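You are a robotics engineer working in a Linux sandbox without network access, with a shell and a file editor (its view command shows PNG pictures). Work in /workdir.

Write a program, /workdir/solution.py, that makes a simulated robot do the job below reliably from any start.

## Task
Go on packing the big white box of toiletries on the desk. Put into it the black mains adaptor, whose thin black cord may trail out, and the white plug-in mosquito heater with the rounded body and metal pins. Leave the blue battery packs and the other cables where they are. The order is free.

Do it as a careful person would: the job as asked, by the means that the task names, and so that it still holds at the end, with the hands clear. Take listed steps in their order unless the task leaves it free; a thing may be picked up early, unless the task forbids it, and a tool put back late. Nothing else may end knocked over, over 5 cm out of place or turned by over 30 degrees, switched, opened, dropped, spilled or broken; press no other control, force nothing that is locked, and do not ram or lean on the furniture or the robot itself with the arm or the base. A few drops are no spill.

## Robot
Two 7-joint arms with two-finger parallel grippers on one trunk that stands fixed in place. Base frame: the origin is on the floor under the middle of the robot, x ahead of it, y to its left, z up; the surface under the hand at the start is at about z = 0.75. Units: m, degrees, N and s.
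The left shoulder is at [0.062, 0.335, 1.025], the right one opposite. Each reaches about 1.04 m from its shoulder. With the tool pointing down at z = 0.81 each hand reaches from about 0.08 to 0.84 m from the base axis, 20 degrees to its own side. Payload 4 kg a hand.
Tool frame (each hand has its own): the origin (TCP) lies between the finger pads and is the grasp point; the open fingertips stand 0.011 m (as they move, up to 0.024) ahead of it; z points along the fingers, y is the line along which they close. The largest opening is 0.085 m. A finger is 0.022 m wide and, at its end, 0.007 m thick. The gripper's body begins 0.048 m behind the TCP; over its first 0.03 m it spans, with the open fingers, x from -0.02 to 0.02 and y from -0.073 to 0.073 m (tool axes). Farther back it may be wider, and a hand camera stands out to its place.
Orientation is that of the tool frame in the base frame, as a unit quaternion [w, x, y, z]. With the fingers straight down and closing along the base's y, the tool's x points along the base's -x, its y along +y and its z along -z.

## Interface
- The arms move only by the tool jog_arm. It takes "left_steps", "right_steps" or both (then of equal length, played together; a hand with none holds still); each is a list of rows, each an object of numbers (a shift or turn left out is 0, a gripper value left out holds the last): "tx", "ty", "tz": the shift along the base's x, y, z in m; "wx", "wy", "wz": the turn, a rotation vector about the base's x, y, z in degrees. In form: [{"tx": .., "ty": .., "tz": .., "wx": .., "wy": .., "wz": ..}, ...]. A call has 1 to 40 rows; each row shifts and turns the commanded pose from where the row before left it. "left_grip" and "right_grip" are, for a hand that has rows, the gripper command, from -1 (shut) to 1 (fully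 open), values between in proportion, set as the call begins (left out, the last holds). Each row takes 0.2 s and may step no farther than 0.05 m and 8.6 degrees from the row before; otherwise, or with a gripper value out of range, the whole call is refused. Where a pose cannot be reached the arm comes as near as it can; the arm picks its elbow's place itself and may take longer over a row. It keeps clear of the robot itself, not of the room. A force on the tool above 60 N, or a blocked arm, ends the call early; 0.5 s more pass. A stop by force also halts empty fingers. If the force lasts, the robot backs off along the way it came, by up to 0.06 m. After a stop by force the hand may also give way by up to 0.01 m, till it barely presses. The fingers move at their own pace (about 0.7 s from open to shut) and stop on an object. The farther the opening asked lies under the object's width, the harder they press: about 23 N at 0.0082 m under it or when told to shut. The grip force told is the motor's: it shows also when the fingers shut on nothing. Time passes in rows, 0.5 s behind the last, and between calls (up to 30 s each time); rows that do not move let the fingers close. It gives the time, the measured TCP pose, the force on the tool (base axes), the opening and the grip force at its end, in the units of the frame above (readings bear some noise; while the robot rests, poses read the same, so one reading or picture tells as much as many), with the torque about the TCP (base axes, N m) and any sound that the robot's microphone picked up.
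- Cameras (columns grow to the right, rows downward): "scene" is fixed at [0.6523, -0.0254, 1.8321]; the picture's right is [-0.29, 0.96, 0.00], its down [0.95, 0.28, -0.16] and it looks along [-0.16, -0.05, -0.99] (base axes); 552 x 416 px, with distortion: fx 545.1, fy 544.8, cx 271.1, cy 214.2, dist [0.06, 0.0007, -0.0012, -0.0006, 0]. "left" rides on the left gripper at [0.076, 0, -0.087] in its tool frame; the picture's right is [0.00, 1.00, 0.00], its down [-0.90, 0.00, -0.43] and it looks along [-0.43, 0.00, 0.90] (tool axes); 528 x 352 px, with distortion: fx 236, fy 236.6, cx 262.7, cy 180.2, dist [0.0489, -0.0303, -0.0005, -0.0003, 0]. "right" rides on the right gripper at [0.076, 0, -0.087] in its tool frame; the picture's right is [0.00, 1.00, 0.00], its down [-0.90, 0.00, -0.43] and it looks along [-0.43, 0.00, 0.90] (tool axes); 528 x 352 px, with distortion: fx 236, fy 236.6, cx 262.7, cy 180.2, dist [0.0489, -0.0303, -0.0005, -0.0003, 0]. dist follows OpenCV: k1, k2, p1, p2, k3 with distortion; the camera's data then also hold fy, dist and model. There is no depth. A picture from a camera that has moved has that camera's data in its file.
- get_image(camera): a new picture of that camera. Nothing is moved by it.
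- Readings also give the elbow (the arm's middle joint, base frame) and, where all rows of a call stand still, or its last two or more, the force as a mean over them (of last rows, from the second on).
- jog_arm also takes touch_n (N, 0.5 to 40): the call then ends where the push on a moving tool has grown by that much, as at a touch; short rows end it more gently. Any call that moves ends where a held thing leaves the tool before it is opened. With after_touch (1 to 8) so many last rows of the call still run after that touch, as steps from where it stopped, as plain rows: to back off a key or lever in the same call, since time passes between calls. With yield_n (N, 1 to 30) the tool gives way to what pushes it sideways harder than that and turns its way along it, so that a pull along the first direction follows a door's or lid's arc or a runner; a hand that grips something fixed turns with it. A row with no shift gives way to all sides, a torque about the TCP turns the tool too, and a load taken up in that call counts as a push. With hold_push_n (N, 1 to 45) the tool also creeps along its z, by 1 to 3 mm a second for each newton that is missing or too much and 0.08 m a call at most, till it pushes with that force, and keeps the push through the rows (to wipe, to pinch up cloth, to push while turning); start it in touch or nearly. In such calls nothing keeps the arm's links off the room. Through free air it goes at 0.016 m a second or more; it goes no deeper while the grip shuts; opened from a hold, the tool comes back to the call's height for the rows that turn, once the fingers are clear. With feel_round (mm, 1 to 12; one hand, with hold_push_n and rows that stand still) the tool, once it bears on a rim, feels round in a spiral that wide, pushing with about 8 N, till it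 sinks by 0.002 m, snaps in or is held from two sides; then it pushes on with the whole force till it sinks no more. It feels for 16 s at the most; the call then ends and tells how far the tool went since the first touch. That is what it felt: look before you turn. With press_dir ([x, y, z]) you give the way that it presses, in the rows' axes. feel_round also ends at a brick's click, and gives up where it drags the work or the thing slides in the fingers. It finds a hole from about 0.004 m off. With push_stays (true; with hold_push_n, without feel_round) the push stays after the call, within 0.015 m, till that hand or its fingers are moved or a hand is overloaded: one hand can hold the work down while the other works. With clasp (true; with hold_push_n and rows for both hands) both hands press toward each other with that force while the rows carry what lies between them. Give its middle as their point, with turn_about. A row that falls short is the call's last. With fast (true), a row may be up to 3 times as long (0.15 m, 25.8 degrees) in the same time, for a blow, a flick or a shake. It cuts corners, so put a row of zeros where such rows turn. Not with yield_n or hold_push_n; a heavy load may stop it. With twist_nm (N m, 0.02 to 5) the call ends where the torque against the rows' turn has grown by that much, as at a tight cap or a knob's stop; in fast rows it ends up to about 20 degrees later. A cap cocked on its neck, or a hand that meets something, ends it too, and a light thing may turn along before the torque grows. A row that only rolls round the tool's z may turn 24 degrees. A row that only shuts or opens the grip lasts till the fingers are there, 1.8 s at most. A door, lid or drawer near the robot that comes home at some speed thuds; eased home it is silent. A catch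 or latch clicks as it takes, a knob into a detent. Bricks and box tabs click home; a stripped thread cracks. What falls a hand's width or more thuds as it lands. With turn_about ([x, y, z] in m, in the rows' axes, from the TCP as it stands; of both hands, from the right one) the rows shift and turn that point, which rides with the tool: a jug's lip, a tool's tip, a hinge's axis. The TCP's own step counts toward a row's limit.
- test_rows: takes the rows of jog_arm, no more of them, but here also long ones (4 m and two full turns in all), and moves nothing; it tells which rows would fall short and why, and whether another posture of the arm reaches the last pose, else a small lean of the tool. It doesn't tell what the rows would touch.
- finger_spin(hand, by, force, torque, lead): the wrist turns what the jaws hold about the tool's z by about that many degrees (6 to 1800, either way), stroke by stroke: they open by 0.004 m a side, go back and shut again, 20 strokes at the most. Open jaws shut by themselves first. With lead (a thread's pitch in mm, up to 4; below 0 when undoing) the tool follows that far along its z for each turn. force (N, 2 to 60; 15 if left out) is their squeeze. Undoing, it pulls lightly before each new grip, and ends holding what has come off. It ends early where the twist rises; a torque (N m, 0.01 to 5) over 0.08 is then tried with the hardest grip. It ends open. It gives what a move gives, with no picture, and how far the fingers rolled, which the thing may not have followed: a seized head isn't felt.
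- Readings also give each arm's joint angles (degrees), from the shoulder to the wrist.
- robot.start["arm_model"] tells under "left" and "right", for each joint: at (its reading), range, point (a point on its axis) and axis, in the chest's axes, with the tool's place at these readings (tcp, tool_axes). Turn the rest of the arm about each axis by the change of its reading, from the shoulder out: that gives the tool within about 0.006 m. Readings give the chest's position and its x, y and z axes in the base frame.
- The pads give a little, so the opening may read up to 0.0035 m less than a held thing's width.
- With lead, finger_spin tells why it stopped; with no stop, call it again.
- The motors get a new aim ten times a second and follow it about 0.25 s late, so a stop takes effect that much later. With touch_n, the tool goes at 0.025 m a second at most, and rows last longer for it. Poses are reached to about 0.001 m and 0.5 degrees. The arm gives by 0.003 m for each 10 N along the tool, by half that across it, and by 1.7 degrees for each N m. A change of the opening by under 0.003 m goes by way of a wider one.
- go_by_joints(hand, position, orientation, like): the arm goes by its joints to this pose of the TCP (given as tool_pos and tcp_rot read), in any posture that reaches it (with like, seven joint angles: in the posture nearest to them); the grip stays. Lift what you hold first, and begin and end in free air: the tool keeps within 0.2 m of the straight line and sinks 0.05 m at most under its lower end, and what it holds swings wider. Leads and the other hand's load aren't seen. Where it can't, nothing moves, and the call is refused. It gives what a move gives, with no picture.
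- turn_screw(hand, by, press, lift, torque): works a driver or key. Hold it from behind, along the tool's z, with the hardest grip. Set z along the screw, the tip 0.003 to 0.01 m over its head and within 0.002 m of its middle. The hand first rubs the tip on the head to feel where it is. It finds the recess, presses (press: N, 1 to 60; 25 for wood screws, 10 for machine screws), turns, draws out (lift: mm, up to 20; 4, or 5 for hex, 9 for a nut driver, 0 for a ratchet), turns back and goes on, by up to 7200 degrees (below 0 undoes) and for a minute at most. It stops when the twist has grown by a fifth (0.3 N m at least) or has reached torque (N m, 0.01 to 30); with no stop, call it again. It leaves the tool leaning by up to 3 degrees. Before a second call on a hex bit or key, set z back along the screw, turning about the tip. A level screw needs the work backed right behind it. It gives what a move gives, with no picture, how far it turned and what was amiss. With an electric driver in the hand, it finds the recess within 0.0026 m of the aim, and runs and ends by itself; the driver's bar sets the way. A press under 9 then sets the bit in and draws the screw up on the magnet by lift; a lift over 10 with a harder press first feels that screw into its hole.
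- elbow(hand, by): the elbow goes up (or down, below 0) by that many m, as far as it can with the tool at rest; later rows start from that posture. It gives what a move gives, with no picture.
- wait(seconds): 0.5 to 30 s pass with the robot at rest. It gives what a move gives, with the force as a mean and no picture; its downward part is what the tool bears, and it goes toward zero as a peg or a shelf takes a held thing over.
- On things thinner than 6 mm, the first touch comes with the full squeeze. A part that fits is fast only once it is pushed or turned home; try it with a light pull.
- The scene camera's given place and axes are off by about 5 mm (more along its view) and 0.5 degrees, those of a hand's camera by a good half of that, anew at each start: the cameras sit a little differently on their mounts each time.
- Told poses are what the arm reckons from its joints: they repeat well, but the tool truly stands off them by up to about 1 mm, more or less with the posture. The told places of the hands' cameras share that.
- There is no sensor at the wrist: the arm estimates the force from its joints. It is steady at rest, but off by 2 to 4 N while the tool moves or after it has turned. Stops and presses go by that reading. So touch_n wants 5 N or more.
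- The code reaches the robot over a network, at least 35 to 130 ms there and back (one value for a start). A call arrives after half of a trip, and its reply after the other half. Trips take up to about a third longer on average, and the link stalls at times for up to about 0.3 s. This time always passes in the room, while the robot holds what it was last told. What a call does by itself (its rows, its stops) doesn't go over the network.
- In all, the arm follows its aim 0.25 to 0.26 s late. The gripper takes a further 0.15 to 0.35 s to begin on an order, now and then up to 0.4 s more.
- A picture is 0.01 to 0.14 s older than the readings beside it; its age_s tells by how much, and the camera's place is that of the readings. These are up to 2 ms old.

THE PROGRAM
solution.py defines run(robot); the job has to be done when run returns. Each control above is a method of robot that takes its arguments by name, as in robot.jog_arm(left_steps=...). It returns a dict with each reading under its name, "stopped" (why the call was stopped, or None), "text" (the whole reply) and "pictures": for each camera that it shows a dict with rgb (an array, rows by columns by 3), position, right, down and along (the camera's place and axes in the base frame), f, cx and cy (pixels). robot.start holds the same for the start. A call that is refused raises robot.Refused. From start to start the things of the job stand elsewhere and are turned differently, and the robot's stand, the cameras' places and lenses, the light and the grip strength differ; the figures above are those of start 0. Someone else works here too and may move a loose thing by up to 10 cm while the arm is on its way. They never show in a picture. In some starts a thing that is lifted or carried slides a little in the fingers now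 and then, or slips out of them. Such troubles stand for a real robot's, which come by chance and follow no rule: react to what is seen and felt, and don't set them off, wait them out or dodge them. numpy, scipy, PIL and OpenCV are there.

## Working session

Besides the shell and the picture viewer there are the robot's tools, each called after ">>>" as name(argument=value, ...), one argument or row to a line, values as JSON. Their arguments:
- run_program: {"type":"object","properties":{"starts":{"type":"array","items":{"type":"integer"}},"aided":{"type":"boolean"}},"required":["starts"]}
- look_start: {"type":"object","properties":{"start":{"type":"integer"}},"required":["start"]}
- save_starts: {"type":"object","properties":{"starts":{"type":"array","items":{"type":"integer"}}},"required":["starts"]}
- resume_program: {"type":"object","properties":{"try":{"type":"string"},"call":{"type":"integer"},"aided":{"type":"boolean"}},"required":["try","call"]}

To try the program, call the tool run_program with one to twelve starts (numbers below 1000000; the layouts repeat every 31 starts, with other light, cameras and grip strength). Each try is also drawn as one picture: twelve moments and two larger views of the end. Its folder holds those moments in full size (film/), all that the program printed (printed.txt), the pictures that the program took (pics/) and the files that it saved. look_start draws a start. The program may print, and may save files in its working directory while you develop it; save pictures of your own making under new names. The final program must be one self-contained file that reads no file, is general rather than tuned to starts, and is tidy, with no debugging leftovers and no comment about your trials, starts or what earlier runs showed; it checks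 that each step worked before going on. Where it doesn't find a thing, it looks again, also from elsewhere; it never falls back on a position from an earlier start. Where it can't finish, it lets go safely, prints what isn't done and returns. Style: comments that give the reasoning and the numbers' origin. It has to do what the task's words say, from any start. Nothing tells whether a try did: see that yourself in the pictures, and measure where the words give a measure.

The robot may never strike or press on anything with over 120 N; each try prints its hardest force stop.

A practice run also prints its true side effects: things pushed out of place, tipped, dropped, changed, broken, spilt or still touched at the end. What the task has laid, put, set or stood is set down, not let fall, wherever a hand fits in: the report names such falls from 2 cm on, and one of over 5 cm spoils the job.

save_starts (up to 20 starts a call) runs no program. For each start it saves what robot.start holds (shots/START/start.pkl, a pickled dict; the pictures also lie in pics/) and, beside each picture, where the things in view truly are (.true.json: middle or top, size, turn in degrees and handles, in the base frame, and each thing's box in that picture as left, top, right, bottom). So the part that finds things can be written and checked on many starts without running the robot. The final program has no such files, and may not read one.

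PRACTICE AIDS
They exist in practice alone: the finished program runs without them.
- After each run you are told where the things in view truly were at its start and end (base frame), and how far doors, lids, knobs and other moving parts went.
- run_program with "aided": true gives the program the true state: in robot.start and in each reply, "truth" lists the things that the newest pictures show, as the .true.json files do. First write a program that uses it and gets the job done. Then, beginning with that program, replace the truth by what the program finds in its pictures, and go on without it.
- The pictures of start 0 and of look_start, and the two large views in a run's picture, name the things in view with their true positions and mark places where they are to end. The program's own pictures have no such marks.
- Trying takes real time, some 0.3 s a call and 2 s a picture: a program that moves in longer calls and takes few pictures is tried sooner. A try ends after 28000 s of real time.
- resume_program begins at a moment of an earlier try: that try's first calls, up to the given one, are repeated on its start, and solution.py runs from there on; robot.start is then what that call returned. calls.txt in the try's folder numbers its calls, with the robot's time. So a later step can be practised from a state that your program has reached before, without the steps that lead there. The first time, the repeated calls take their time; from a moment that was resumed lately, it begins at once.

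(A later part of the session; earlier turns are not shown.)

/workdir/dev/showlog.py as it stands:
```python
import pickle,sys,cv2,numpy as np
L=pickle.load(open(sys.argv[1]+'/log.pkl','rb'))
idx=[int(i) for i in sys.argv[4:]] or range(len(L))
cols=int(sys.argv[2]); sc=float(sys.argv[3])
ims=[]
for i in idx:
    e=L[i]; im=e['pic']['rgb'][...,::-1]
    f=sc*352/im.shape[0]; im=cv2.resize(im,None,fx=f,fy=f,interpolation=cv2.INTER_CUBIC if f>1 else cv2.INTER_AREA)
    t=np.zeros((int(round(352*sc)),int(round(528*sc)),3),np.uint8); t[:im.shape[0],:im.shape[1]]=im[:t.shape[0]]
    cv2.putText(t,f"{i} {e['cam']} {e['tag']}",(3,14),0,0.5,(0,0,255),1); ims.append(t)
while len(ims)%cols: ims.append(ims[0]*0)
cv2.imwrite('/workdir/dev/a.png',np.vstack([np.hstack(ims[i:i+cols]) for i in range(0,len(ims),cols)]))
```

View /workdir/runs/009_start14/film.png

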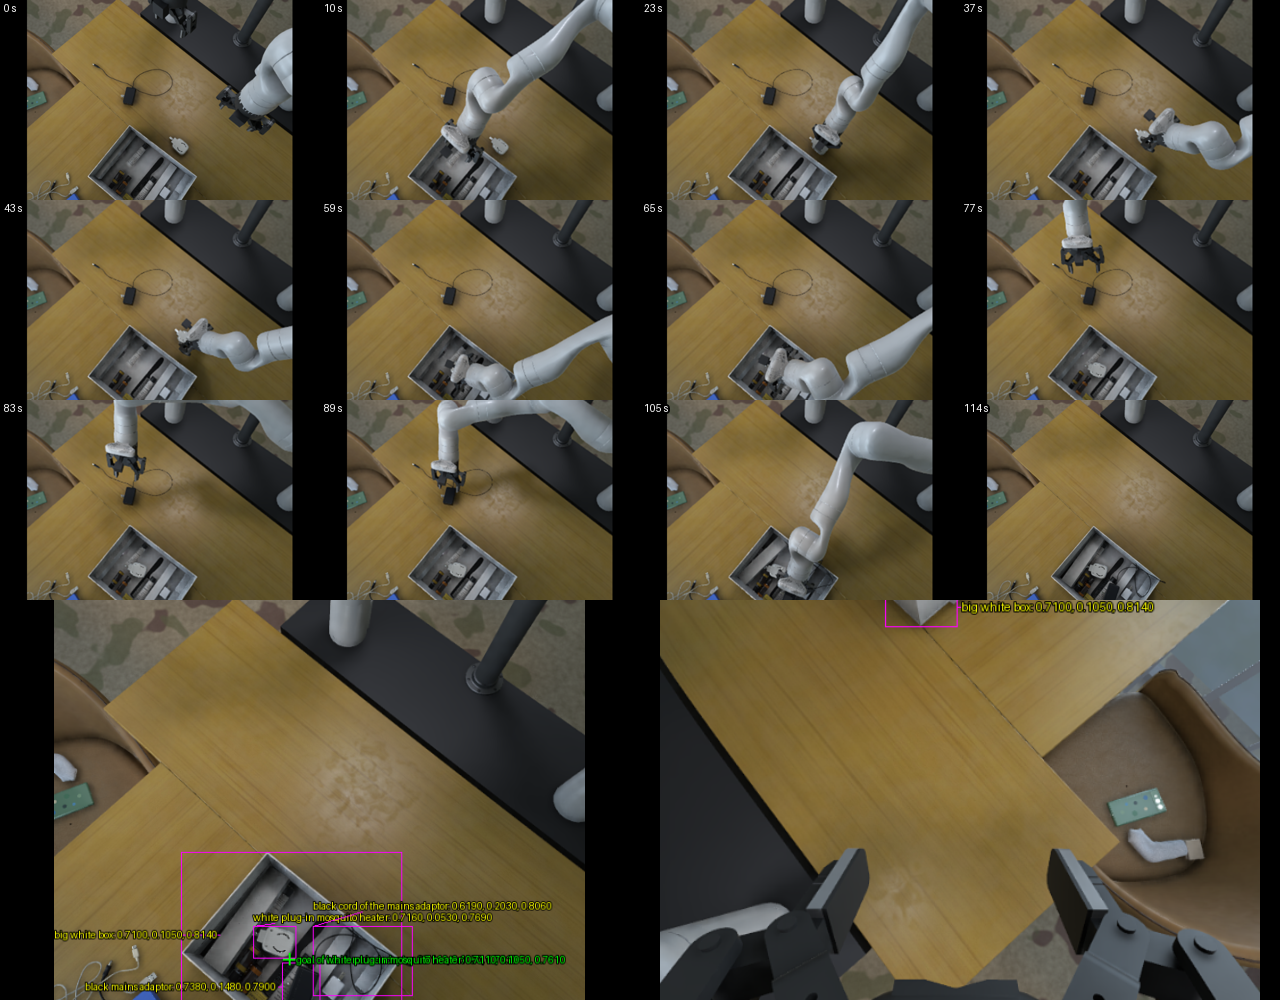

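```bash
cd /workdir; grep -v "pic " runs/009_start14/printed.txt | cut -c1-190
```

```text
 * box Box([0.706  0.0965] 95.8 s=0.92) True
 * guess_thing Thing(mosquito heater L0 [0.52  0.124] 270 s=0.55)
      5.3 l+19 travel<look_from_above<find_on_desk    [0.4976 0.1461 0.9588] y135 p25 w0.0852 g0 F[0.9, 3.1, 3.3] 
 * box Box([0.71   0.0905] 95.2 s=0.53) True
 * find_thing Thing(mosquito heater L0 [0.528 0.119] -90 s=0.82)
      7.8 l  7 travel<look_from_above<inspect_box     [0.6582 0.15   0.9691] y180 p25 w0.0852 g0 F[0.6, 2.8, 3.2] 
 * box Box([0.7145 0.091 ] 95.4 s=0.84) True
      9.1 l  3 travel<look_from_above<inspect_box     [0.7128 0.0906 0.9685] y180 p25 w0.0852 g0 F[-0.3, 0.5, 3.5] 
     10.4 l  3 travel<look_from_above<inspect_box     [0.662  0.0317 0.9688] y180 p25 w0.0852 g0 F[0.0, 2.2, 3.4] 
     11.6 l  3 travel<look_from_above<inspect_box     [0.6628 0.091  0.9695] y180 p25 w0.0852 g0 F[1.4, 1.1, 4.2] 
 * measure_box Box([0.7145 0.0908] 95.4 s=0.73)
 * box Box([0.7145 0.0908] 95.4 s=0.73) True
 * map_contents Contents
 * guess_thing Thing(mains adaptor L0 [ 0.512 -0.18 ] 210 s=0.70)
 * ranked_plans []
 * choose None
     15.3 l  5 travel<slide_clear<pick_up             [0.5277 0.1188 0.9403] y185 p25 w0.0852 g0 F[0.6, 2.3, 3.0] 
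 * see_again Thing(mosquito heater L0 [0.53  0.119] -90 s=0.83)
     17.0 l  1 set_opening<slide_clear<pick_up        [0.528  0.1187 0.9402] y185 p25 w0.0000 g22 F[-0.1, 1.7, 3.6] 
     22.8 l 26 sink<land<slide_clear                  [0.5271 0.1195 0.8147] y186 p25 w0.0000 g22 F[1.8, -1.6, -1.4] 
     24.9 l 13 sink<land<slide_clear                  [0.5288 0.1191 0.8046] y185 p25 w0.0000 g22 F[-3.0, 2.3, 1.6] stopped in row 8 (left hand): the force on the tool changed 
     27.3 l  9 slide_clear<pick_up<try_packing        [0.4897 0.1145 0.8045] y185 p25 w0.0000 g17 F[0.9, 1.1, 5.0] 
     29.6 l  7 rise<slide_clear<pick_up               [0.4892 0.1151 0.9383] y185 p25 w0.0000 g22 F[-1.4, 1.5, 1.2] 
     31.3 l  1 set_opening<slide_clear<pick_up        [0.4893 0.1151 0.9382] y185 p25 w0.0852 g0 F[-1.5, 1.5, 1.5] 
 * find_thing Thing(mosquito heater L0 [0.492 0.113] -90 s=0.83)
 * guess_thing Thing(mains adaptor L0 [ 0.512 -0.18 ] 210 s=0.70)
 * ranked_plans [Plan(1.11 Grip(left t180 p25 aside 0.000 open 0.074 c=0.00) Place([-0.03   0.009] 195 h=0.004 c=1.11)), Plan(1.28 Grip(left t0 p10 aside 0.000 open 0.074 c=0.38) Place([-0.0
 * ranked_plans [Plan(1.10 Grip(left t0 p25 aside 0.000 open 0.066 c=0.00) Place([ 0.054 -0.045] 90 h=0.018 c=1.10)), Plan(1.54 Grip(left t0 p10 aside 0.000 open 0.066 c=0.38) Place([ 0.054 
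 * ranked_plans [Plan(1.10 Grip(left t0 p25 aside 0.000 open 0.066 c=0.00) Place([ 0.054 -0.045] 90 h=0.018 c=1.10)), Plan(1.43 Grip(left t0 p10 aside 0.000 open 0.066 c=0.38) Place([-0.03  
 * can_follow True
 * choose Plan(1.11 Grip(left t180 p25 aside 0.000 open 0.074 c=0.00) Place([-0.03   0.009] 195 h=0.004 c=1.11))
     37.2 l 13 travel<go_down_to<pick_up              [0.4912 0.1193 0.939 ] y90 p25 w0.0745 g0 F[-1.8, 1.8, -0.2] 
 * box Box([0.711  0.0988] 94.8 s=0.24) False
 * box Box([0.706  0.0962] 95.6 s=0.90) True
 * see_again Thing(mosquito heater L0 [0.488 0.116] -90 s=0.85)
     43.1 l 25 sink<go_down_to<pick_up                [0.4878 0.121  0.824 ] y90 p25 w0.0745 g0 F[1.3, -0.1, -1.7] 
 * see_again Thing(mosquito heater L0 [0.488 0.116] -90 s=0.83)
     46.1 l 11 sink<go_down_to<pick_up                [0.4874 0.1206 0.778 ] y90 p25 w0.0745 g0 F[-1.0, -1.3, 1.4] 
     47.9 l  1 set_opening<pick_up<try_packing        [0.4879 0.1211 0.7785] y90 p25 w0.0508 g27 F[-1.4, 0.4, 0.4] 
     50.1 l  8 rise<pick_up<try_packing               [0.4878 0.1211 0.94  ] y90 p25 w0.0508 g27 F[-0.4, 0.2, -0.9] 
 * pick_up [Thing(mosquito heater L0 [0.488 0.116] -90 s=0.83), Plan(1.11 Grip(left t180 p25 aside 0.000 open 0.074 c=0.00) Place([-0.03   0.009] 195 h=0.004 c=1.11))]
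     52.0 l  7 travel<put_in<try_packing              [0.7072 0.0654 0.9402] y110 p25 w0.0508 g26 F[-0.3, 0.5, 0.9] 
 * box Box([0.7115 0.0928] 95.4 s=0.95) True
     58.7 l 30 sink<land<put_in                       [0.7027 0.067  0.7971] y111 p25 w0.0508 g27 F[1.7, 1.1, 0.2] 
     61.4 l 11 sink<land<put_in                       [0.7053 0.0665 0.7821] y111 p25 w0.0508 g27 F[-1.0, -0.3, 3.0] 
     63.0 l  1 set_opening<let_go<put_in              [0.7052 0.0666 0.7822] y111 p26 w0.0627 g0 F[-0.5, -1.7, -1.6] 
     65.1 l  8 rise<let_go<put_in                     [0.7033 0.0667 0.9367] y111 p25 w0.0627 g0 F[-1.6, -1.2, -1.4] 
 * put_in Place([-0.03   0.009] 195 h=0.004 c=1.11)
     67.7 l 10 travel<look_from_above<inspect_box     [0.6598 0.154  0.9697] y180 p25 w0.0852 g0 F[-2.2, 0.1, -1.9] 
 * box Box([0.714  0.0908] 95.2 s=0.84) True
     69.0 l  3 travel<look_from_above<inspect_box     [0.7114 0.0896 0.9684] y180 p25 w0.0852 g0 F[-0.4, -0.8, -0.3] 
     70.2 l  3 travel<look_from_above<inspect_box     [0.662  0.0308 0.9689] y180 p25 w0.0852 g0 F[-0.2, -1.4, -1.4] 
     71.4 l  3 travel<look_from_above<inspect_box     [0.6623 0.0911 0.9698] y180 p25 w0.0852 g0 F[-0.4, -0.9, -0.2] 
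 * measure_box Box([0.714  0.0905] 95.4 s=0.74)
 * box Box([0.714  0.0905] 95.4 s=0.74) True
 * map_contents Contents
 * heap_grew True
The mosquito heater lies in the box.
 * guess_thing Thing(mains adaptor L0 [ 0.512 -0.18 ] 210 s=0.70)
     76.7 r+11 travel<look_from_above<find_on_desk    [ 0.4889 -0.2027  0.9592] y-135 p25 w0.0852 g0 F[0.8, -2.6, -0.1] 
 * box Box([0.714  0.0905] 89.5 s=0.00) False
 * box Box([0.7055 0.097 ] 95.6 s=0.93) True
 * find_thing Thing(mains adaptor L0 [ 0.513 -0.183] -150 s=0.87)
 * ranked_plans [Plan(1.54 Grip(left t0 p25 aside 0.000 open 0.066 c=0.28) Place([ 0.06  -0.033] 105 h=0.020 c=1.26)), Plan(1.80 Grip(left t0 p10 aside 0.000 open 0.066 c=0.77) Place([ 0.06 
     83.0 l+16 travel<choose<pick_up                  [ 0.494  -0.194   0.9396] y210 p25 w0.0665 g0 F[-1.5, -2.2, 0.4] 
 * can_follow True
 * choose Plan(1.54 Grip(left t0 p25 aside 0.000 open 0.066 c=0.28) Place([ 0.06  -0.033] 105 h=0.020 c=1.26))
 * box Box([0.711  0.0875] 89.9 s=0.01) False
 * box Box([0.7055 0.097 ] 95.6 s=0.93) True
 * see_again Thing(mains adaptor L0 [ 0.517 -0.186] -150 s=0.84)
     89.0 l 25 sink<go_down_to<pick_up                [ 0.4964 -0.1979  0.8246] y210 p25 w0.0665 g0 F[-0.6, 0.5, -0.2] 
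 * see_again Thing(mains adaptor L0 [ 0.516 -0.186] -150 s=0.78)
     91.9 l 11 sink<go_down_to<pick_up                [ 0.4968 -0.1971  0.7791] y210 p25 w0.0665 g0 F[-0.2, -0.9, -0.2] 
     93.7 l  1 set_opening<pick_up<try_packing        [ 0.4966 -0.1972  0.78  ] y210 p25 w0.0444 g26 F[-0.7, -0.7, 1.1] 
     96.0 l  8 rise<pick_up<try_packing               [ 0.4967 -0.1972  0.9401] y210 p25 w0.0440 g27 F[-2.1, -1.6, -2.0] 
 * pick_up [Thing(mains adaptor L0 [ 0.516 -0.186] -150 s=0.78), Plan(1.54 Grip(left t0 p25 aside 0.000 open 0.066 c=0.28) Place([ 0.06  -0.033] 105 h=0.020 c=1.26))]
     98.9 l 11 travel<put_in<try_packing              [0.7192 0.1464 0.9399] y200 p25 w0.0440 g26 F[0.7, 1.0, -0.3] 
 * box Box([0.7165 0.092 ] 96.1 s=0.88) True
    105.0 l 27 sink<land<put_in                       [0.7216 0.1466 0.8149] y201 p25 w0.0440 g26 F[-1.2, 0.7, 0.0] 
    107.2 l 19 sink<land<put_in                       [0.7219 0.1461 0.8083] y201 p25 w0.0435 g25 F[-0.1, -0.4, -0.4] stopped in row 8 (left hand): the force on the tool changed 
    108.3 l  1 set_opening<let_go<put_in              [0.7219 0.1461 0.8082] y201 p25 w0.0556 g0 F[-0.1, -1.0, -1.2] 
    110.2 l  7 rise<let_go<put_in                     [0.7219 0.147  0.9407] y201 p25 w0.0556 g0 F[1.3, -1.9, -0.6] 
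 * put_in Place([ 0.06  -0.033] 105 h=0.020 c=1.26)
 * dark_body_at True
The mains adaptor lies in the box.
    113.5 l 12 travel<park<run                        [0.3798 0.4395 1.1003] y130 p35 w0.0556 g0 F[1.5, -0.7, -1.3] 
```

```bash
cd /workdir && ls runs/009_start14/film runs/009_start14/pics | head -80; python3 dev/showlog.py runs/009_start14 2 1.4 20 21
```

```text
runs/009_start14/film:
00_0s.png
01_10s.png
02_23s.png
03_37s.png
04_43s.png
05_59s.png
06_65s.png
07_77s.png
08_83s.png
09_89s.png
10_105s.png
11_114s.png

runs/009_start14/pics:
000_left.json
000_left.png
000_right.json
000_right.png
000_scene.json
000_scene.png
003_left.json
003_left.png
005_left.json
005_left.png
007_left.json
007_left.png
010_left.json
010_left.png
012_left.json
012_left.png
014_left.json
014_left.png
024_left.json
024_left.png
028_left.json
028_left.png
029_scene.json
029_scene.png
032_left.json
032_left.png
038_left.json
038_left.png
046_left.json
046_left.png
048_left.json
048_left.png
051_left.json
051_left.png
053_left.json
053_left.png
056_right.json
056_right.png
057_scene.json
057_scene.png
061_left.json
061_left.png
062_scene.json
062_scene.png
065_left.json
065_left.png
071_left.json
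071_left.png
077_left.json
077_left.png
```

View /workdir/dev/a.png

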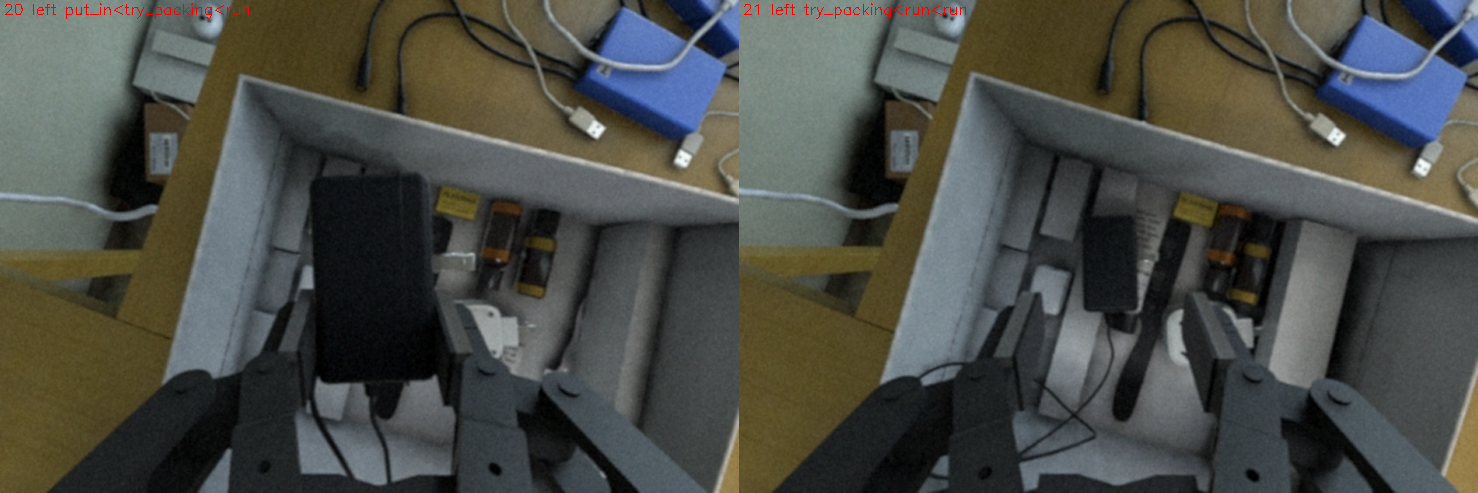

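>>> run_program(
  starts=[7,8,9,10,12,13,17,18],
)

```text
start 7: the program ran to its end; ended at 94 s after 55 calls; force stops 0; side effects: none; picture: runs/010_start7/film.png
truly, at the start (base frame, m): black mains adaptor middle [0.514, -0.144, 0.765], turned -92.0 degrees; big white box middle [0.765, 0.047, 0.812], turned -94.0 degrees; white plug-in mosquito heater middle [0.53, 0.158, 0.764], turned -90.0 degrees; black cord of the mains adaptor middle [0.424, -0.147, 0.756]; cap of the body lotion tube middle [0.663, -0.031, 0.767], turned -93.0 degrees; barrel plug of the mains adaptor middle [0.512, -0.353, 0.754], turned -169.0 degrees; white tube of body lotion middle [0.716, -0.033, 0.76], turned -93.0 degrees
truly, at the end (base frame, m): black mains adaptor middle [0.802, 0.092, 0.789], turned -2.0 degrees; big white box middle [0.765, 0.047, 0.812], turned -94.0 degrees; white plug-in mosquito heater middle [0.825, -0.061, 0.787], turned -65.0 degrees
daptor L0 [ 0.518 -0.133] -150 s=0.90)
 * ranked_plans [Plan(1.33 Grip(left t0 p25 aside 0.000 open 0.066 c=0.00) Place([ 0.054 -0.039] 90 h=0.020 c=1.33)), Plan(1.78 Grip(left t0 p40 aside 0.000 open 0.066 c=0.38) Place([ 0.06  -0.057] 90 h=0.020 c=1.41))]
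     63.1 l+15 travel<choose<pick_up                  [ 0.4986 -0.1444  0.9391] y210 p25 w0.0663 g0 F[0.2, -0.9, -0.1] 
 * can_follow True
 * choose Plan(1.33 Grip(left t0 p25 aside 0.000 open 0.066 c=0.00) Place([ 0.054 -0.039] 90 h=0.020 c=1.33))
   pic 17 left go_down_to<pick_up<try_packing
 * box Box([0.7592 0.0412] 90.4 s=0.05) False
   pic 18 scene check_box<go_down_to<pick_up
 * box Box([0.7738 0.0472] 86.1 s=0.97) True
 * see_again Thing(mains adaptor L0 [ 0.517 -0.132] -148 s=0.86)
     68.9 l 24 sink<go_down_to<pick_up                [ 0.4978 -0.1442  0.8245] y212 p25 w0.0663 g0 F[-2.1, 1.3, 0.2] 
   pic 19 left go_down_to<pick_up<try_packing
 * see_again Thing(mains adaptor L0 [ 0.517 -0.132] -148 s=0.73)
     71.8 l 11 sink<go_down_to<pick_up                [ 0.4972 -0.1445  0.7795] y212 p25 w0.0663 g0 F[0.6, -1.5, -2.2] 
     73.6 l  1 set_opening<pick_up<try_packing        [ 0.4973 -0.1447  0.7799] y212 p25 w0.0432 g39 F[0.2, 0.0, -2.3] 
     76.0 l  8 rise<pick_up<try_packing               [ 0.4975 -0.1439  0.9405] y212 p25 w0.0432 g39 F[0.6, -1.4, -1.8] 
 * pick_up [Thing(mains adaptor L0 [ 0.517 -0.132] -148 s=0.73), Plan(1.33 Grip(left t0 p25 aside 0.000 open 0.066 c=0.00) Place([ 0.054 -0.039] 90 h=0.020 c=1.33))]
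     78.6 l 10 travel<put_in<try_packing              [0.7863 0.1    0.9395] y177 p25 w0.0432 g39 F[-0.2, -0.1, -1.3] 
   pic 20 left put_in<try_packing<run
 * box Box([0.7682 0.0498] 86.3 s=0.91) True
     84.7 l 27 sink<land<put_in                       [0.7885 0.1023 0.8135] y176 p25 w0.0432 g40 F[0.1, 0.9, -1.1] 
     87.1 l 19 sink<land<put_in                       [0.7875 0.1026 0.805 ] y176 p25 w0.0432 g40 F[-0.4, -0.3, 1.9] stopped in row 9 (left hand): the force on the tool changed 
     88.3 l  1 set_opening<let_go<put_in              [0.7874 0.1025 0.8048] y176 p25 w0.0551 g0 F[-1.0, -0.2, 0.1] 
     90.3 l  7 rise<let_go<put_in                     [0.7875 0.1025 0.9402] y176 p25 w0.0551 g0 F[-0.1, -0.5, 0.0] 
 * put_in Place([ 0.054 -0.039] 90 h=0.020 c=1.33)
   pic 21 left try_packing<run<run
 * dark_body_at True
The mains adaptor lies in the box.
     93.7 l 14 travel<park<run                        [0.3803 0.4401 1.0999] y130 p35 w0.0551 g0 F[-0.4, 0.3, 0.0]

start 8: the program ran to its end; ended at 89 s after 53 calls; force stops 0; side effects: none; picture: runs/010_start8/film.png
truly, at the start (base frame, m): black mains adaptor middle [0.514, -0.194, 0.765], turned -92.0 degrees; big white box middle [0.754, -0.089, 0.812], turned 97.0 degrees; white plug-in mosquito heater middle [0.53, 0.108, 0.764], turned -90.0 degrees; black cord of the mains adaptor middle [0.424, -0.197, 0.756]
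truly, at the end (base frame, m): black mains adaptor middle [0.753, -0.185, 0.794], turned -123.0 degrees; big white box middle [0.754, -0.089, 0.812], turned 97.0 degrees; white plug-in mosquito heater middle [0.803, -0.128, 0.78], turned 100.0 degrees; barrel plug of the mains adaptor middle [0.565, -0.245, 0.754], turned 128.0 degrees
nked_plans [Plan(3.06 Grip(right t0 p25 aside 0.000 open 0.066 c=0.08) Place([-0.096 -0.003] 45 h=0.024 c=2.97)), Plan(3.31 Grip(right t0 p10 aside 0.000 open 0.066 c=0.38) Place([-0.096  0.015] 45 h=0.022 c=2.94))]
 * can_follow True
 * choose Plan(3.06 Grip(right t0 p25 aside 0.000 open 0.066 c=0.08) Place([-0.096 -0.003] 45 h=0.024 c=2.97))
     58.4 r  3 travel<go_down_to<pick_up              [ 0.4986 -0.1935  0.9401] y-150 p25 w0.0665 g0 F[0.4, -1.8, 0.4] 
   pic 15 right go_down_to<pick_up<try_packing
 * box Box([ 0.751  -0.0883] 96.9 s=0.36) False
   pic 16 scene check_box<go_down_to<pick_up
 * box Box([ 0.751  -0.0828] 97.3 s=0.98) True
 * see_again Thing(mains adaptor L0 [ 0.518 -0.183] -150 s=0.90)
     64.3 r 25 sink<go_down_to<pick_up                [ 0.4979 -0.1941  0.8243] y-150 p25 w0.0665 g0 F[0.0, 2.7, 0.7] 
   pic 17 right go_down_to<pick_up<try_packing
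 * see_again Thing(mains adaptor L0 [ 0.518 -0.182] -148 s=0.78)
     67.0 r 10 sink<go_down_to<pick_up                [ 0.4986 -0.1942  0.7797] y-148 p25 w0.0665 g0 F[-0.9, -3.3, -0.3] 
     68.9 r  1 set_opening<pick_up<try_packing        [ 0.4985 -0.1942  0.7799] y-148 p25 w0.0432 g35 F[-0.7, -2.9, -0.5] 
     71.0 r  8 rise<pick_up<try_packing               [ 0.4985 -0.1942  0.94  ] y-148 p25 w0.0432 g35 F[-1.7, -0.4, 0.9] 
 * pick_up [Thing(mains adaptor L0 [ 0.518 -0.182] -148 s=0.78), Plan(3.06 Grip(right t0 p25 aside 0.000 open 0.066 c=0.08) Place([-0.096 -0.003] 45 h=0.024 c=2.97))]
     73.6 r 10 travel<put_in<try_packing              [ 0.7468 -0.1695  0.9397] y-219 p25 w0.0432 g35 F[-1.1, -1.9, -1.7] 
   pic 18 right put_in<try_packing<run
 * box Box([ 0.751  -0.0903] 96.8 s=0.97) True
     79.5 r 26 sink<land<put_in                       [ 0.7476 -0.171   0.8169] y-218 p25 w0.0432 g34 F[1.0, 1.3, -0.1] 
     81.6 r 20 sink<land<put_in                       [ 0.7481 -0.1708  0.8105] y-218 p25 w0.0432 g34 F[-0.1, -0.6, 1.1] stopped in row 8 (right hand): the force on the tool changed
     82.8 r  1 set_opening<let_go<put_in              [ 0.748  -0.1708  0.8105] y-218 p25 w0.0553 g0 F[0.2, -0.1, 0.2] 
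     84.7 r  7 rise<let_go<put_in                     [ 0.7474 -0.1716  0.9397] y-218 p25 w0.0553 g0 F[-0.6, -0.8, -0.7] 
 * put_in Place([-0.096 -0.003] 45 h=0.024 c=2.97)
   pic 19 right try_packing<run<run
 * dark_body_at True
The mains adaptor lies in the box.
     88.8 r 13 travel<park<run                        [ 0.3805 -0.4392  1.101 ] y-130 p35 w0.0553 g0 F[-0.1, 0.8, 0.1]

start 9: the program ran to its end; ended at 89 s after 53 calls; force stops 0; side effects: none; picture: runs/010_start9/film.png
truly, at the start (base frame, m): black mains adaptor middle [0.514, -0.194, 0.765], turned -92.0 degrees; big white box middle [0.74, -0.095, 0.812], turned 97.0 degrees; white plug-in mosquito heater middle [0.53, 0.108, 0.764], turned -90.0 degrees; black cord of the mains adaptor middle [0.424, -0.197, 0.756]; cap of the toner bottle middle [0.631, -0.021, 0.765], turned -83.0 degrees; brown bottle of toner middle [0.663, -0.017, 0.765], turned -83.0 degrees; brown bottle of hair oil middle [0.656, -0.043, 0.766], turned 92.0 degrees
truly, at the end (base frame, m): black mains adaptor middle [0.74, -0.187, 0.794], turned 145.0 degrees; big white box middle [0.74, -0.094, 0.812], turned 98.0 degrees; white plug-in mosquito heater middle [0.792, -0.051, 0.767], turned -171.0 degrees
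ranked_plans [Plan(2.69 Grip(right t0 p25 aside 0.000 open 0.066 c=0.09) Place([-0.096 -0.003] 45 h=0.024 c=2.59)), Plan(3.12 Grip(right t0 p10 aside 0.000 open 0.066 c=0.38) Place([-0.096  0.003] 45 h=0.024 c=2.74))]
 * can_follow True
 * choose Plan(2.69 Grip(right t0 p25 aside 0.000 open 0.066 c=0.09) Place([-0.096 -0.003] 45 h=0.024 c=2.59))
     58.6 r  3 travel<go_down_to<pick_up              [ 0.4976 -0.1934  0.9401] y-150 p25 w0.0663 g0 F[1.0, -0.3, -0.8] 
   pic 15 right go_down_to<pick_up<try_packing
 * box Box([ 0.7442 -0.09  ] 97.3 s=0.42) False
   pic 16 scene check_box<go_down_to<pick_up
 * box Box([ 0.7437 -0.0875] 97.8 s=0.93) True
 * see_again Thing(mains adaptor L0 [ 0.518 -0.182] -150 s=0.86)
     64.4 r 25 sink<go_down_to<pick_up                [ 0.4986 -0.1936  0.8246] y-150 p25 w0.0663 g0 F[-0.3, 1.4, 2.0] 
   pic 17 right go_down_to<pick_up<try_packing
 * see_again Thing(mains adaptor L0 [ 0.517 -0.182] -148 s=0.68)
     67.3 r 11 sink<go_down_to<pick_up                [ 0.4972 -0.1939  0.7794] y-148 p25 w0.0663 g0 F[-1.5, 0.3, -1.3] 
     69.2 r  1 set_opening<pick_up<try_packing        [ 0.4975 -0.1941  0.78  ] y-148 p25 w0.0429 g29 F[-1.4, 0.0, -1.5] 
     71.3 r  8 rise<pick_up<try_packing               [ 0.4976 -0.1942  0.9408] y-148 p25 w0.0432 g28 F[0.1, -0.2, -3.9] 
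 * pick_up [Thing(mains adaptor L0 [ 0.517 -0.182] -148 s=0.68), Plan(2.69 Grip(right t0 p25 aside 0.000 open 0.066 c=0.09) Place([-0.096 -0.003] 45 h=0.024 c=2.59))]
     73.9 r 10 travel<put_in<try_packing              [ 0.7348 -0.1743  0.9392] y-218 p25 w0.0432 g28 F[-1.0, -1.1, -2.9] 
   pic 18 right put_in<try_packing<run
 * box Box([ 0.7402 -0.0945] 97.3 s=0.96) True
     79.8 r 26 sink<land<put_in                       [ 0.7373 -0.1762  0.8187] y-218 p25 w0.0432 g28 F[0.4, -0.9, -0.6] 
     81.6 r 21 sink<land<put_in                       [ 0.7384 -0.1751  0.8163] y-218 p25 w0.0432 g28 F[-0.2, 1.1, 1.5] stopped in row 6 (right hand): the force on the tool changed
     82.7 r  1 set_opening<let_go<put_in              [ 0.7381 -0.1755  0.8156] y-218 p25 w0.0551 g0 F[-0.7, 1.4, 0.7] 
     84.7 r  7 rise<let_go<put_in                     [ 0.7376 -0.1758  0.9399] y-218 p25 w0.0551 g0 F[-0.7, 0.2, 0.8] 
 * put_in Place([-0.096 -0.003] 45 h=0.024 c=2.59)
   pic 19 right try_packing<run<run
 * dark_body_at True
The mains adaptor lies in the box.
     88.8 r 13 travel<park<run                        [ 0.38   -0.4389  1.1006] y-130 p35 w0.0551 g0 F[-0.7, 2.0, 0.8]

start 10: the program ran to its end; ended at 118 s after 62 calls; force stops 0; side effects: none; picture: runs/010_start10/film.png
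truly, at the start (base frame, m): black mains adaptor middle [0.514, -0.144, 0.765], turned -92.0 degrees; big white box middle [0.724, 0.034, 0.812], turned -85.0 degrees; white plug-in mosquito heater middle [0.53, 0.158, 0.764], turned -90.0 degrees; black cord of the mains adaptor middle [0.424, -0.147, 0.756]; cap of the body lotion tube middle [0.635, -0.058, 0.767], turned -84.0 degrees; barrel plug of the mains adaptor middle [0.512, -0.353, 0.754], turned -169.0 degrees; white tube of body lotion middle [0.687, -0.053, 0.76], turned -84.0 degrees
truly, at the end (base frame, m): black mains adaptor middle [0.762, 0.109, 0.793], turned -8.0 degrees; big white box middle [0.724, 0.034, 0.812], turned -85.0 degrees; white plug-in mosquito heater middle [0.733, -0.046, 0.775], turned 95.0 degrees
 L0 [ 0.518 -0.136] -148 s=0.88)
 * ranked_plans [Plan(2.39 Grip(left t0 p25 aside 0.000 open 0.066 c=0.00) Place([ 0.084 -0.045] 120 h=0.026 c=2.39)), Plan(2.51 Grip(left t0 p40 aside 0.000 open 0.066 c=0.38) Place([ 0.096 -0.057] 120 h=0.026 c=2.13))]
     86.5 l+15 travel<choose<pick_up                  [ 0.4991 -0.1482  0.9398] y212 p25 w0.0663 g0 F[-0.2, 2.4, -1.3] 
 * can_follow True
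 * choose Plan(2.39 Grip(left t0 p25 aside 0.000 open 0.066 c=0.00) Place([ 0.084 -0.045] 120 h=0.026 c=2.39))
   pic 17 left go_down_to<pick_up<try_packing
 * box Box([0.7235 0.0302] 95.3 s=0.26) False
   pic 18 scene check_box<go_down_to<pick_up
 * box Box([0.7205 0.0342] 95.3 s=0.99) True
 * see_again Thing(mains adaptor L0 [ 0.517 -0.134] -150 s=0.85)
     92.7 l 25 sink<go_down_to<pick_up                [ 0.4974 -0.1451  0.8248] y210 p25 w0.0663 g0 F[1.3, 0.3, -0.4] 
   pic 19 left go_down_to<pick_up<try_packing
 * see_again Thing(mains adaptor L0 [ 0.518 -0.134] -148 s=0.68)
     95.7 l 11 sink<go_down_to<pick_up                [ 0.4992 -0.1461  0.7798] y212 p25 w0.0663 g0 F[-0.6, 0.9, -0.3] 
     97.5 l  1 set_opening<pick_up<try_packing        [ 0.4983 -0.1463  0.7799] y212 p25 w0.0433 g19 F[-0.3, 1.6, -1.2] 
     99.7 l  8 rise<pick_up<try_packing               [ 0.4979 -0.1455  0.9404] y212 p25 w0.0433 g19 F[-0.2, -0.1, -1.8] 
 * pick_up [Thing(mains adaptor L0 [ 0.518 -0.134] -148 s=0.68), Plan(2.39 Grip(left t0 p25 aside 0.000 open 0.066 c=0.00) Place([ 0.084 -0.045] 120 h=0.026 c=2.39))]
    102.3 l  9 travel<put_in<try_packing              [0.7446 0.1069 0.9403] y215 p25 w0.0433 g19 F[-1.4, 1.4, -1.7] 
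   pic 20 left put_in<try_packing<run
 * box Box([0.7255 0.0338] 94.5 s=0.80) True
    108.0 l 25 sink<land<put_in                       [0.7446 0.108  0.8199] y215 p25 w0.0433 g20 F[1.1, -0.3, 1.3] 
    110.6 l 22 sink<land<put_in                       [0.7451 0.1078 0.8087] y215 p25 w0.0433 g19 F[-2.1, 0.2, 1.1] stopped in row 10 (left hand): the force on the tool changed
    111.8 l  1 set_opening<let_go<put_in              [0.7447 0.1079 0.8089] y215 p25 w0.0558 g0 F[-2.4, 0.8, -0.8] 
    113.8 l  7 rise<let_go<put_in                     [0.7447 0.1079 0.9398] y215 p25 w0.0558 g0 F[-0.7, 1.1, -0.7] 
 * put_in Place([ 0.084 -0.045] 120 h=0.026 c=2.39)
   pic 21 left try_packing<run<run
 * dark_body_at True
The mains adaptor lies in the box.
    118.1 l 13 travel<park<run                        [0.3796 0.4404 1.0997] y130 p35 w0.0558 g0 F[0.2, -2.4, -0.6]

start 12: the program ran to its end; ended at 100 s after 53 calls; force stops 0; side effects: none; picture: runs/010_start12/film.png
truly, at the start (base frame, m): black mains adaptor middle [0.564, -0.144, 0.765], turned -92.0 degrees; big white box middle [0.798, 0.04, 0.812], turned 90.0 degrees; white plug-in mosquito heater middle [0.58, 0.158, 0.764], turned -90.0 degrees
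truly, at the end (base frame, m): black mains adaptor middle [0.849, 0.014, 0.772], turned 19.0 degrees; big white box middle [0.798, 0.04, 0.812], turned 91.0 degrees; white plug-in mosquito heater middle [0.799, -0.035, 0.798], turned 64.0 degrees; red switch of the socket block middle [0.38, 0.705, 0.778], turned to -12.0 degrees (shut -12.0, open 12.0)
truly, parts that move: red switch of the socket block turns from -12 (shut) to 12 (open) degrees: -12 at the start, -12 to -12 on the way, -12 at the end
ns adaptor L0 [ 0.566 -0.132] -148 s=0.89)
 * ranked_plans [Plan(4.75 Grip(left t0 p40 aside 0.000 open 0.066 c=0.40) Place([-0.03  -0.063] 45 h=0.000 c=4.35)), Plan(4.93 Grip(left t0 p25 aside 0.000 open 0.066 c=0.15) Place([0.    0.015] 15 h=0.006 c=4.78))]
     67.2 l+15 travel<choose<pick_up                  [ 0.5437 -0.1453  0.9392] y212 p40 w0.0665 g0 F[-1.1, 0.7, 1.1] 
 * can_follow True
 * choose Plan(4.75 Grip(left t0 p40 aside 0.000 open 0.066 c=0.40) Place([-0.03  -0.063] 45 h=0.000 c=4.35))
   pic 15 left go_down_to<pick_up<try_packing
 * box Box([0.7963 0.0427] 90.7 s=0.42) False
   pic 16 scene check_box<go_down_to<pick_up
 * box Box([0.7928 0.0432] 90.0 s=0.77) True
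 * see_again Thing(mains adaptor L0 [ 0.562 -0.134] -148 s=0.86)
     73.2 l 25 sink<go_down_to<pick_up                [ 0.5402 -0.148   0.8243] y212 p40 w0.0665 g0 F[0.9, -1.0, -1.1] 
   pic 17 left go_down_to<pick_up<try_packing
 * see_again Thing(mains adaptor L0 [ 0.564 -0.134] -148 s=0.74)
     76.1 l 11 sink<go_down_to<pick_up                [ 0.5416 -0.1469  0.7777] y212 p40 w0.0665 g0 F[-1.1, 0.6, 1.0] 
     77.7 l  1 set_opening<pick_up<try_packing        [ 0.5415 -0.1472  0.778 ] y212 p40 w0.0428 g26 F[-0.7, 0.4, 0.5] 
     79.8 l  8 rise<pick_up<try_packing               [ 0.542  -0.1469  0.9398] y212 p40 w0.0428 g26 F[0.2, 0.1, -0.6] 
 * pick_up [Thing(mains adaptor L0 [ 0.564 -0.134] -148 s=0.74), Plan(4.75 Grip(left t0 p40 aside 0.000 open 0.066 c=0.40) Place([-0.03  -0.063] 45 h=0.000 c=4.35))]
     83.2 l 11 travel<put_in<try_packing              [0.8399 0.0306 0.9398] y135 p40 w0.0428 g26 F[-0.6, -0.6, -1.1] 
   pic 18 left put_in<try_packing<run
 * box Box([0.7943 0.0462] 91.0 s=0.91) True
     90.1 l 31 sink<land<put_in                       [0.8391 0.0353 0.7923] y136 p40 w0.0428 g26 F[0.7, 0.9, -0.8] 
     92.3 l  8 sink<land<put_in                       [0.8393 0.0349 0.786 ] y136 p40 w0.0428 g26 F[-0.2, -0.2, 0.7] stopped in row 8 (left hand): the force on the tool changed 
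     93.7 l  1 set_opening<let_go<put_in              [0.8393 0.035  0.7859] y136 p40 w0.0548 g0 F[0.3, -0.2, 0.3] 
     95.8 l  8 rise<let_go<put_in                     [0.839  0.0356 0.9398] y136 p40 w0.0548 g0 F[-0.7, -0.9, 0.5] 
 * put_in Place([-0.03  -0.063] 45 h=0.000 c=4.35)
   pic 19 left try_packing<run<run
 * dark_body_at True
The mains adaptor lies in the box.
     99.7 l 16 travel<park<run                        [0.3796 0.4404 1.1008] y130 p36 w0.0548 g0 F[1.4, -0.1, -0.1]

start 13: the program ran to its end; ended at 93 s after 55 calls; force stops 0; side effects: none; picture: runs/010_start13/film.png
truly, at the start (base frame, m): black mains adaptor middle [0.564, -0.144, 0.765], turned -92.0 degrees; big white box middle [0.772, 0.002, 0.812], turned 78.0 degrees; white plug-in mosquito heater middle [0.58, 0.158, 0.764], turned -90.0 degrees; black cord of the mains adaptor middle [0.474, -0.147, 0.756]; barrel plug of the mains adaptor middle [0.562, -0.353, 0.754], turned -169.0 degrees
truly, at the end (base frame, m): black mains adaptor middle [0.81, -0.079, 0.787], turned 67.0 degrees; big white box middle [0.772, 0.002, 0.812], turned 78.0 degrees; white plug-in mosquito heater middle [0.826, 0.069, 0.779], turned -134.0 degrees; red switch of the socket block middle [0.38, 0.705, 0.778], turned to -12.0 degrees (shut -12.0, open 12.0)
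truly, parts that move: red switch of the socket block turns from -12 (shut) to 12 (open) degrees: -12 at the start, -12 to -12 on the way, -12 at the end
s [Plan(2.12 Grip(right t0 p25 aside 0.000 open 0.066 c=0.00) Place([-0.06  -0.057] 90 h=0.018 c=2.12)), Plan(2.23 Grip(left t0 p40 aside 0.000 open 0.066 c=0.38) Place([-0.06  -0.057] 90 h=0.018 c=1.85))]
 * can_follow True
 * choose Plan(2.12 Grip(right t0 p25 aside 0.000 open 0.066 c=0.00) Place([-0.06  -0.057] 90 h=0.018 c=2.12))
     60.5 r  3 travel<go_down_to<pick_up              [ 0.5452 -0.1458  0.9399] y-150 p25 w0.0664 g0 F[-0.2, 0.7, -0.3] 
   pic 17 right go_down_to<pick_up<try_packing
 * box Box([ 7.732e-01 -2.000e-04] 78.3 s=0.38) False
   pic 18 scene check_box<go_down_to<pick_up
 * box Box([ 0.7637 -0.0058] 78.2 s=0.90) True
 * see_again Thing(mains adaptor L0 [ 0.565 -0.134] -150 s=0.84)
     66.6 r 25 sink<go_down_to<pick_up                [ 0.5459 -0.1458  0.8236] y-150 p25 w0.0664 g0 F[0.6, -0.4, -2.6] 
   pic 19 right go_down_to<pick_up<try_packing
 * see_again Thing(mains adaptor L0 [ 0.566 -0.134] -148 s=0.67)
     69.5 r 10 sink<go_down_to<pick_up                [ 0.5463 -0.1459  0.7801] y-148 p25 w0.0664 g0 F[0.4, -1.6, 1.7] 
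     71.5 r  1 set_opening<pick_up<try_packing        [ 0.5462 -0.146   0.7804] y-148 p25 w0.0428 g30 F[0.2, -1.1, 0.9] 
     73.7 r  8 rise<pick_up<try_packing               [ 0.5459 -0.146   0.9397] y-148 p25 w0.0428 g30 F[-0.6, -0.9, -0.2] 
 * pick_up [Thing(mains adaptor L0 [ 0.566 -0.134] -148 s=0.67), Plan(2.12 Grip(right t0 p25 aside 0.000 open 0.066 c=0.00) Place([-0.06  -0.057] 90 h=0.018 c=2.12))]
     75.9 r  7 travel<put_in<try_packing              [ 0.7942 -0.0635  0.9394] y-192 p25 w0.0428 g30 F[-1.0, -0.7, -1.7] 
   pic 20 right put_in<try_packing<run
 * box Box([ 7.738e-01 -7.000e-04] 78.2 s=0.99) True
     82.3 r 27 sink<land<put_in                       [ 0.7946 -0.0665  0.8118] y-192 p25 w0.0433 g30 F[0.3, 2.1, 0.1] 
     84.7 r 18 sink<land<put_in                       [ 0.7956 -0.0664  0.8023] y-192 p25 w0.0433 g29 F[0.3, -2.4, 1.3] stopped in row 9 (right hand): the force on the tool changed
     86.2 r  1 set_opening<let_go<put_in              [ 0.7955 -0.0664  0.8023] y-192 p25 w0.0556 g0 F[0.3, -2.3, 1.2] 
     88.3 r  7 rise<let_go<put_in                     [ 0.795  -0.0661  0.9405] y-192 p25 w0.0556 g0 F[-0.5, -0.1, -1.3] 
 * put_in Place([-0.06  -0.057] 90 h=0.018 c=2.12)
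   pic 21 right try_packing<run<run
 * dark_body_at True
The mains adaptor lies in the box.
     92.5 r 14 travel<park<run                        [ 0.38   -0.4405  1.1003] y-130 p35 w0.0556 g0 F[0.4, 0.5, -0.5]

start 17: the program ran to its end; ended at 100 s after 53 calls; force stops 0; side effects: none; picture: runs/010_start17/film.png
truly, at the start (base frame, m): black mains adaptor middle [0.564, -0.144, 0.765], turned -92.0 degrees; big white box middle [0.781, -0.028, 0.812], turned 73.0 degrees; white plug-in mosquito heater middle [0.58, 0.158, 0.764], turned -90.0 degrees; black cord of the mains adaptor middle [0.474, -0.147, 0.756]; white carton of thread middle [0.679, -0.137, 0.762], turned 73.0 degrees; barrel plug of the mains adaptor middle [0.562, -0.353, 0.754], turned -169.0 degrees; white carton of cotton buds middle [0.681, -0.103, 0.765], turned 73.0 degrees
truly, at the end (base frame, m): black mains adaptor middle [0.81, -0.135, 0.788], turned -16.0 degrees; big white box middle [0.781, -0.028, 0.812], turned 73.0 degrees; white plug-in mosquito heater middle [0.842, 0.046, 0.783], turned -128.0 degrees; red switch of the socket block middle [0.38, 0.705, 0.778], turned to -12.0 degrees (shut -12.0, open 12.0)
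truly, parts that move: red switch of the socket block turns from -12 (shut) to 12 (open) degrees: -12 at the start, -12 to -12 on the way, -12 at the end
 Box([ 0.7793 -0.0332] 73.6 s=0.76) True
 * find_thing Thing(mains adaptor L0 [ 0.569 -0.136] -150 s=0.88)
 * ranked_plans [Plan(4.99 Grip(left t0 p40 aside 0.000 open 0.066 c=0.38) Place([-0.084 -0.063] 75 h=0.020 c=4.62)), Plan(5.09 Grip(right t0 p25 aside 0.000 open 0.066 c=0.00) Place([ 0.018 -0.057] 135 h=0.004 c=5.09))]
     67.7 l+16 travel<choose<pick_up                  [ 0.5459 -0.1488  0.9404] y210 p40 w0.0663 g0 F[-0.1, -1.9, -2.0] 
 * can_follow True
 * choose Plan(4.99 Grip(left t0 p40 aside 0.000 open 0.066 c=0.38) Place([-0.084 -0.063] 75 h=0.020 c=4.62))
   pic 16 left go_down_to<pick_up<try_packing
 * box Box([ 0.7813 -0.0262] 73.2 s=0.55) True
 * see_again Thing(mains adaptor L0 [ 0.563 -0.132] -150 s=0.77)
     73.9 l 26 sink<go_down_to<pick_up                [ 0.5411 -0.145   0.8223] y210 p40 w0.0663 g0 F[-1.2, 0.0, 1.8] 
   pic 17 left go_down_to<pick_up<try_packing
 * see_again Thing(mains adaptor L0 [ 0.564 -0.131] -150 s=0.68)
     76.7 l 10 sink<go_down_to<pick_up                [ 0.541  -0.1442  0.7794] y210 p40 w0.0663 g0 F[-1.0, -0.3, 0.2] 
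     78.6 l  1 set_opening<pick_up<try_packing        [ 0.5414 -0.1442  0.7793] y210 p40 w0.0429 g23 F[0.9, -1.7, 0.9] 
     80.8 l  8 rise<pick_up<try_packing               [ 0.5408 -0.1436  0.9396] y210 p40 w0.0429 g23 F[-0.3, 0.8, -1.9] 
 * pick_up [Thing(mains adaptor L0 [ 0.564 -0.131] -150 s=0.68), Plan(4.99 Grip(left t0 p40 aside 0.000 open 0.066 c=0.38) Place([-0.084 -0.063] 75 h=0.020 c=4.62))]
     83.4 l  9 travel<put_in<try_packing              [ 0.7959 -0.1123  0.9395] y148 p40 w0.0429 g23 F[-1.0, 0.0, 0.0] 
   pic 18 left put_in<try_packing<run
 * box Box([ 0.7823 -0.0262] 72.8 s=0.73) True
     89.6 l 27 sink<land<put_in                       [ 0.7953 -0.1107  0.8149] y148 p40 w0.0429 g24 F[0.9, 0.0, -1.0] 
     92.6 l 20 sink<land<put_in                       [ 0.7965 -0.1118  0.8042] y148 p41 w0.0429 g23 F[-1.0, -0.1, 0.5] stopped in row 12 (left hand): the force on the tool changed
     93.8 l  1 set_opening<let_go<put_in              [ 0.7957 -0.1116  0.803 ] y148 p40 w0.0549 g0 F[-2.3, -0.8, -2.1] 
     95.8 l  7 rise<let_go<put_in                     [ 0.7952 -0.1116  0.9399] y148 p40 w0.0549 g0 F[0.1, -1.4, -2.0] 
 * put_in Place([-0.084 -0.063] 75 h=0.020 c=4.62)
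   pic 19 left try_packing<run<run
 * dark_body_at True
The mains adaptor lies in the box.
     99.9 l 17 travel<park<run                        [0.3798 0.4402 1.1005] y130 p35 w0.0549 g0 F[-0.1, -1.4, -1.2]

start 18: the program ran to its end; ended at 93 s after 52 calls; force stops 0; side effects: none; picture: runs/010_start18/film.png
truly, at the start (base frame, m): black mains adaptor middle [0.514, -0.094, 0.765], turned -92.0 degrees; big white box middle [0.724, -0.06, 0.812], turned -97.0 degrees; white plug-in mosquito heater middle [0.53, 0.208, 0.764], turned -90.0 degrees; black cord of the mains adaptor middle [0.424, -0.097, 0.756]; cap of the body lotion tube middle [0.618, -0.132, 0.767], turned -96.0 degrees; barrel plug of the mains adaptor middle [0.512, -0.303, 0.754], turned -169.0 degrees; white tube of body lotion middle [0.671, -0.138, 0.76], turned -96.0 degrees; broad white shoe cloth carton middle [0.712, -0.182, 0.762], turned -97.0 degrees; cap of the shampoo tube middle [0.713, -0.034, 0.767], turned -94.0 degrees; black comb middle [0.715, -0.053, 0.755], turned -103.0 degrees
truly, at the end (base frame, m): black mains adaptor middle [0.716, -0.037, 0.791], turned 83.0 degrees; big white box middle [0.724, -0.06, 0.812], turned -97.0 degrees; white plug-in mosquito heater middle [0.705, -0.139, 0.777], turned 76.0 degrees
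.7285 -0.056 ] 83.5 s=0.61) True
 * find_thing Thing(mains adaptor L0 [ 0.516 -0.083] -150 s=0.89)
 * ranked_plans [Plan(2.47 Grip(right t0 p25 aside 0.000 open 0.066 c=0.00) Place([0.03  0.021] 180 h=0.020 c=2.47)), Plan(2.53 Grip(left t180 p10 aside 0.000 open 0.066 c=0.38) Place([0.054 0.033] 240 h=0.020 c=2.15))]
 * can_follow True
 * choose Plan(2.47 Grip(right t0 p25 aside 0.000 open 0.066 c=0.00) Place([0.03  0.021] 180 h=0.020 c=2.47))
     62.9 r  3 travel<go_down_to<pick_up              [ 0.4964 -0.094   0.9399] y-150 p25 w0.0659 g0 F[-1.0, 0.7, 0.8] 
   pic 15 right go_down_to<pick_up<try_packing
 * box Box([ 0.7285 -0.056 ] 83.5 s=0.55) True
 * see_again Thing(mains adaptor L0 [ 0.517 -0.083] -150 s=0.88)
     68.7 r 25 sink<go_down_to<pick_up                [ 0.4974 -0.0946  0.825 ] y-150 p25 w0.0659 g0 F[0.5, 0.3, -0.3] 
   pic 16 right go_down_to<pick_up<try_packing
 * see_again Thing(mains adaptor L0 [ 0.517 -0.082] -148 s=0.71)
     71.6 r 11 sink<go_down_to<pick_up                [ 0.4971 -0.0937  0.779 ] y-148 p25 w0.0659 g0 F[-1.2, 0.2, -1.1] 
     73.8 r  1 set_opening<pick_up<try_packing        [ 0.4972 -0.0938  0.7793] y-148 p25 w0.0433 g42 F[-0.4, 0.1, 1.7] 
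     76.0 r  8 rise<pick_up<try_packing               [ 0.4964 -0.0946  0.94  ] y-148 p25 w0.0433 g42 F[-1.9, -1.4, -2.5] 
 * pick_up [Thing(mains adaptor L0 [ 0.517 -0.082] -148 s=0.71), Plan(2.47 Grip(right t0 p25 aside 0.000 open 0.066 c=0.00) Place([0.03  0.021] 180 h=0.020 c=2.47))]
     78.2 r  8 travel<put_in<try_packing              [ 0.7088 -0.0455  0.939 ] y-96 p25 w0.0428 g42 F[-1.2, -0.7, -1.0] 
   pic 17 right put_in<try_packing<run
 * box Box([ 0.7245 -0.0605] 83.5 s=0.93) True
     84.3 r 27 sink<land<put_in                       [ 0.7045 -0.0511  0.8137] y-96 p25 w0.0428 g42 F[-0.3, 1.5, -1.1] 
     86.5 r 19 sink<land<put_in                       [ 0.705  -0.0506  0.8085] y-97 p25 w0.0428 g42 F[0.0, -1.2, 1.1] stopped in row 8 (right hand): the force on the tool changed
     87.6 r  1 set_opening<let_go<put_in              [ 0.7049 -0.0507  0.8085] y-97 p25 w0.0552 g0 F[-0.1, -0.5, 0.2] 
     89.5 r  7 rise<let_go<put_in                     [ 0.7046 -0.0514  0.9401] y-97 p25 w0.0552 g0 F[0.0, -1.1, 0.4] 
 * put_in Place([0.03  0.021] 180 h=0.020 c=2.47)
   pic 18 right try_packing<run<run
 * dark_body_at True
The mains adaptor lies in the box.
     92.8 r 13 travel<park<run                        [ 0.3787 -0.4399  1.0997] y-130 p35 w0.0552 g0 F[0.0, -2.3, 1.7]
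```

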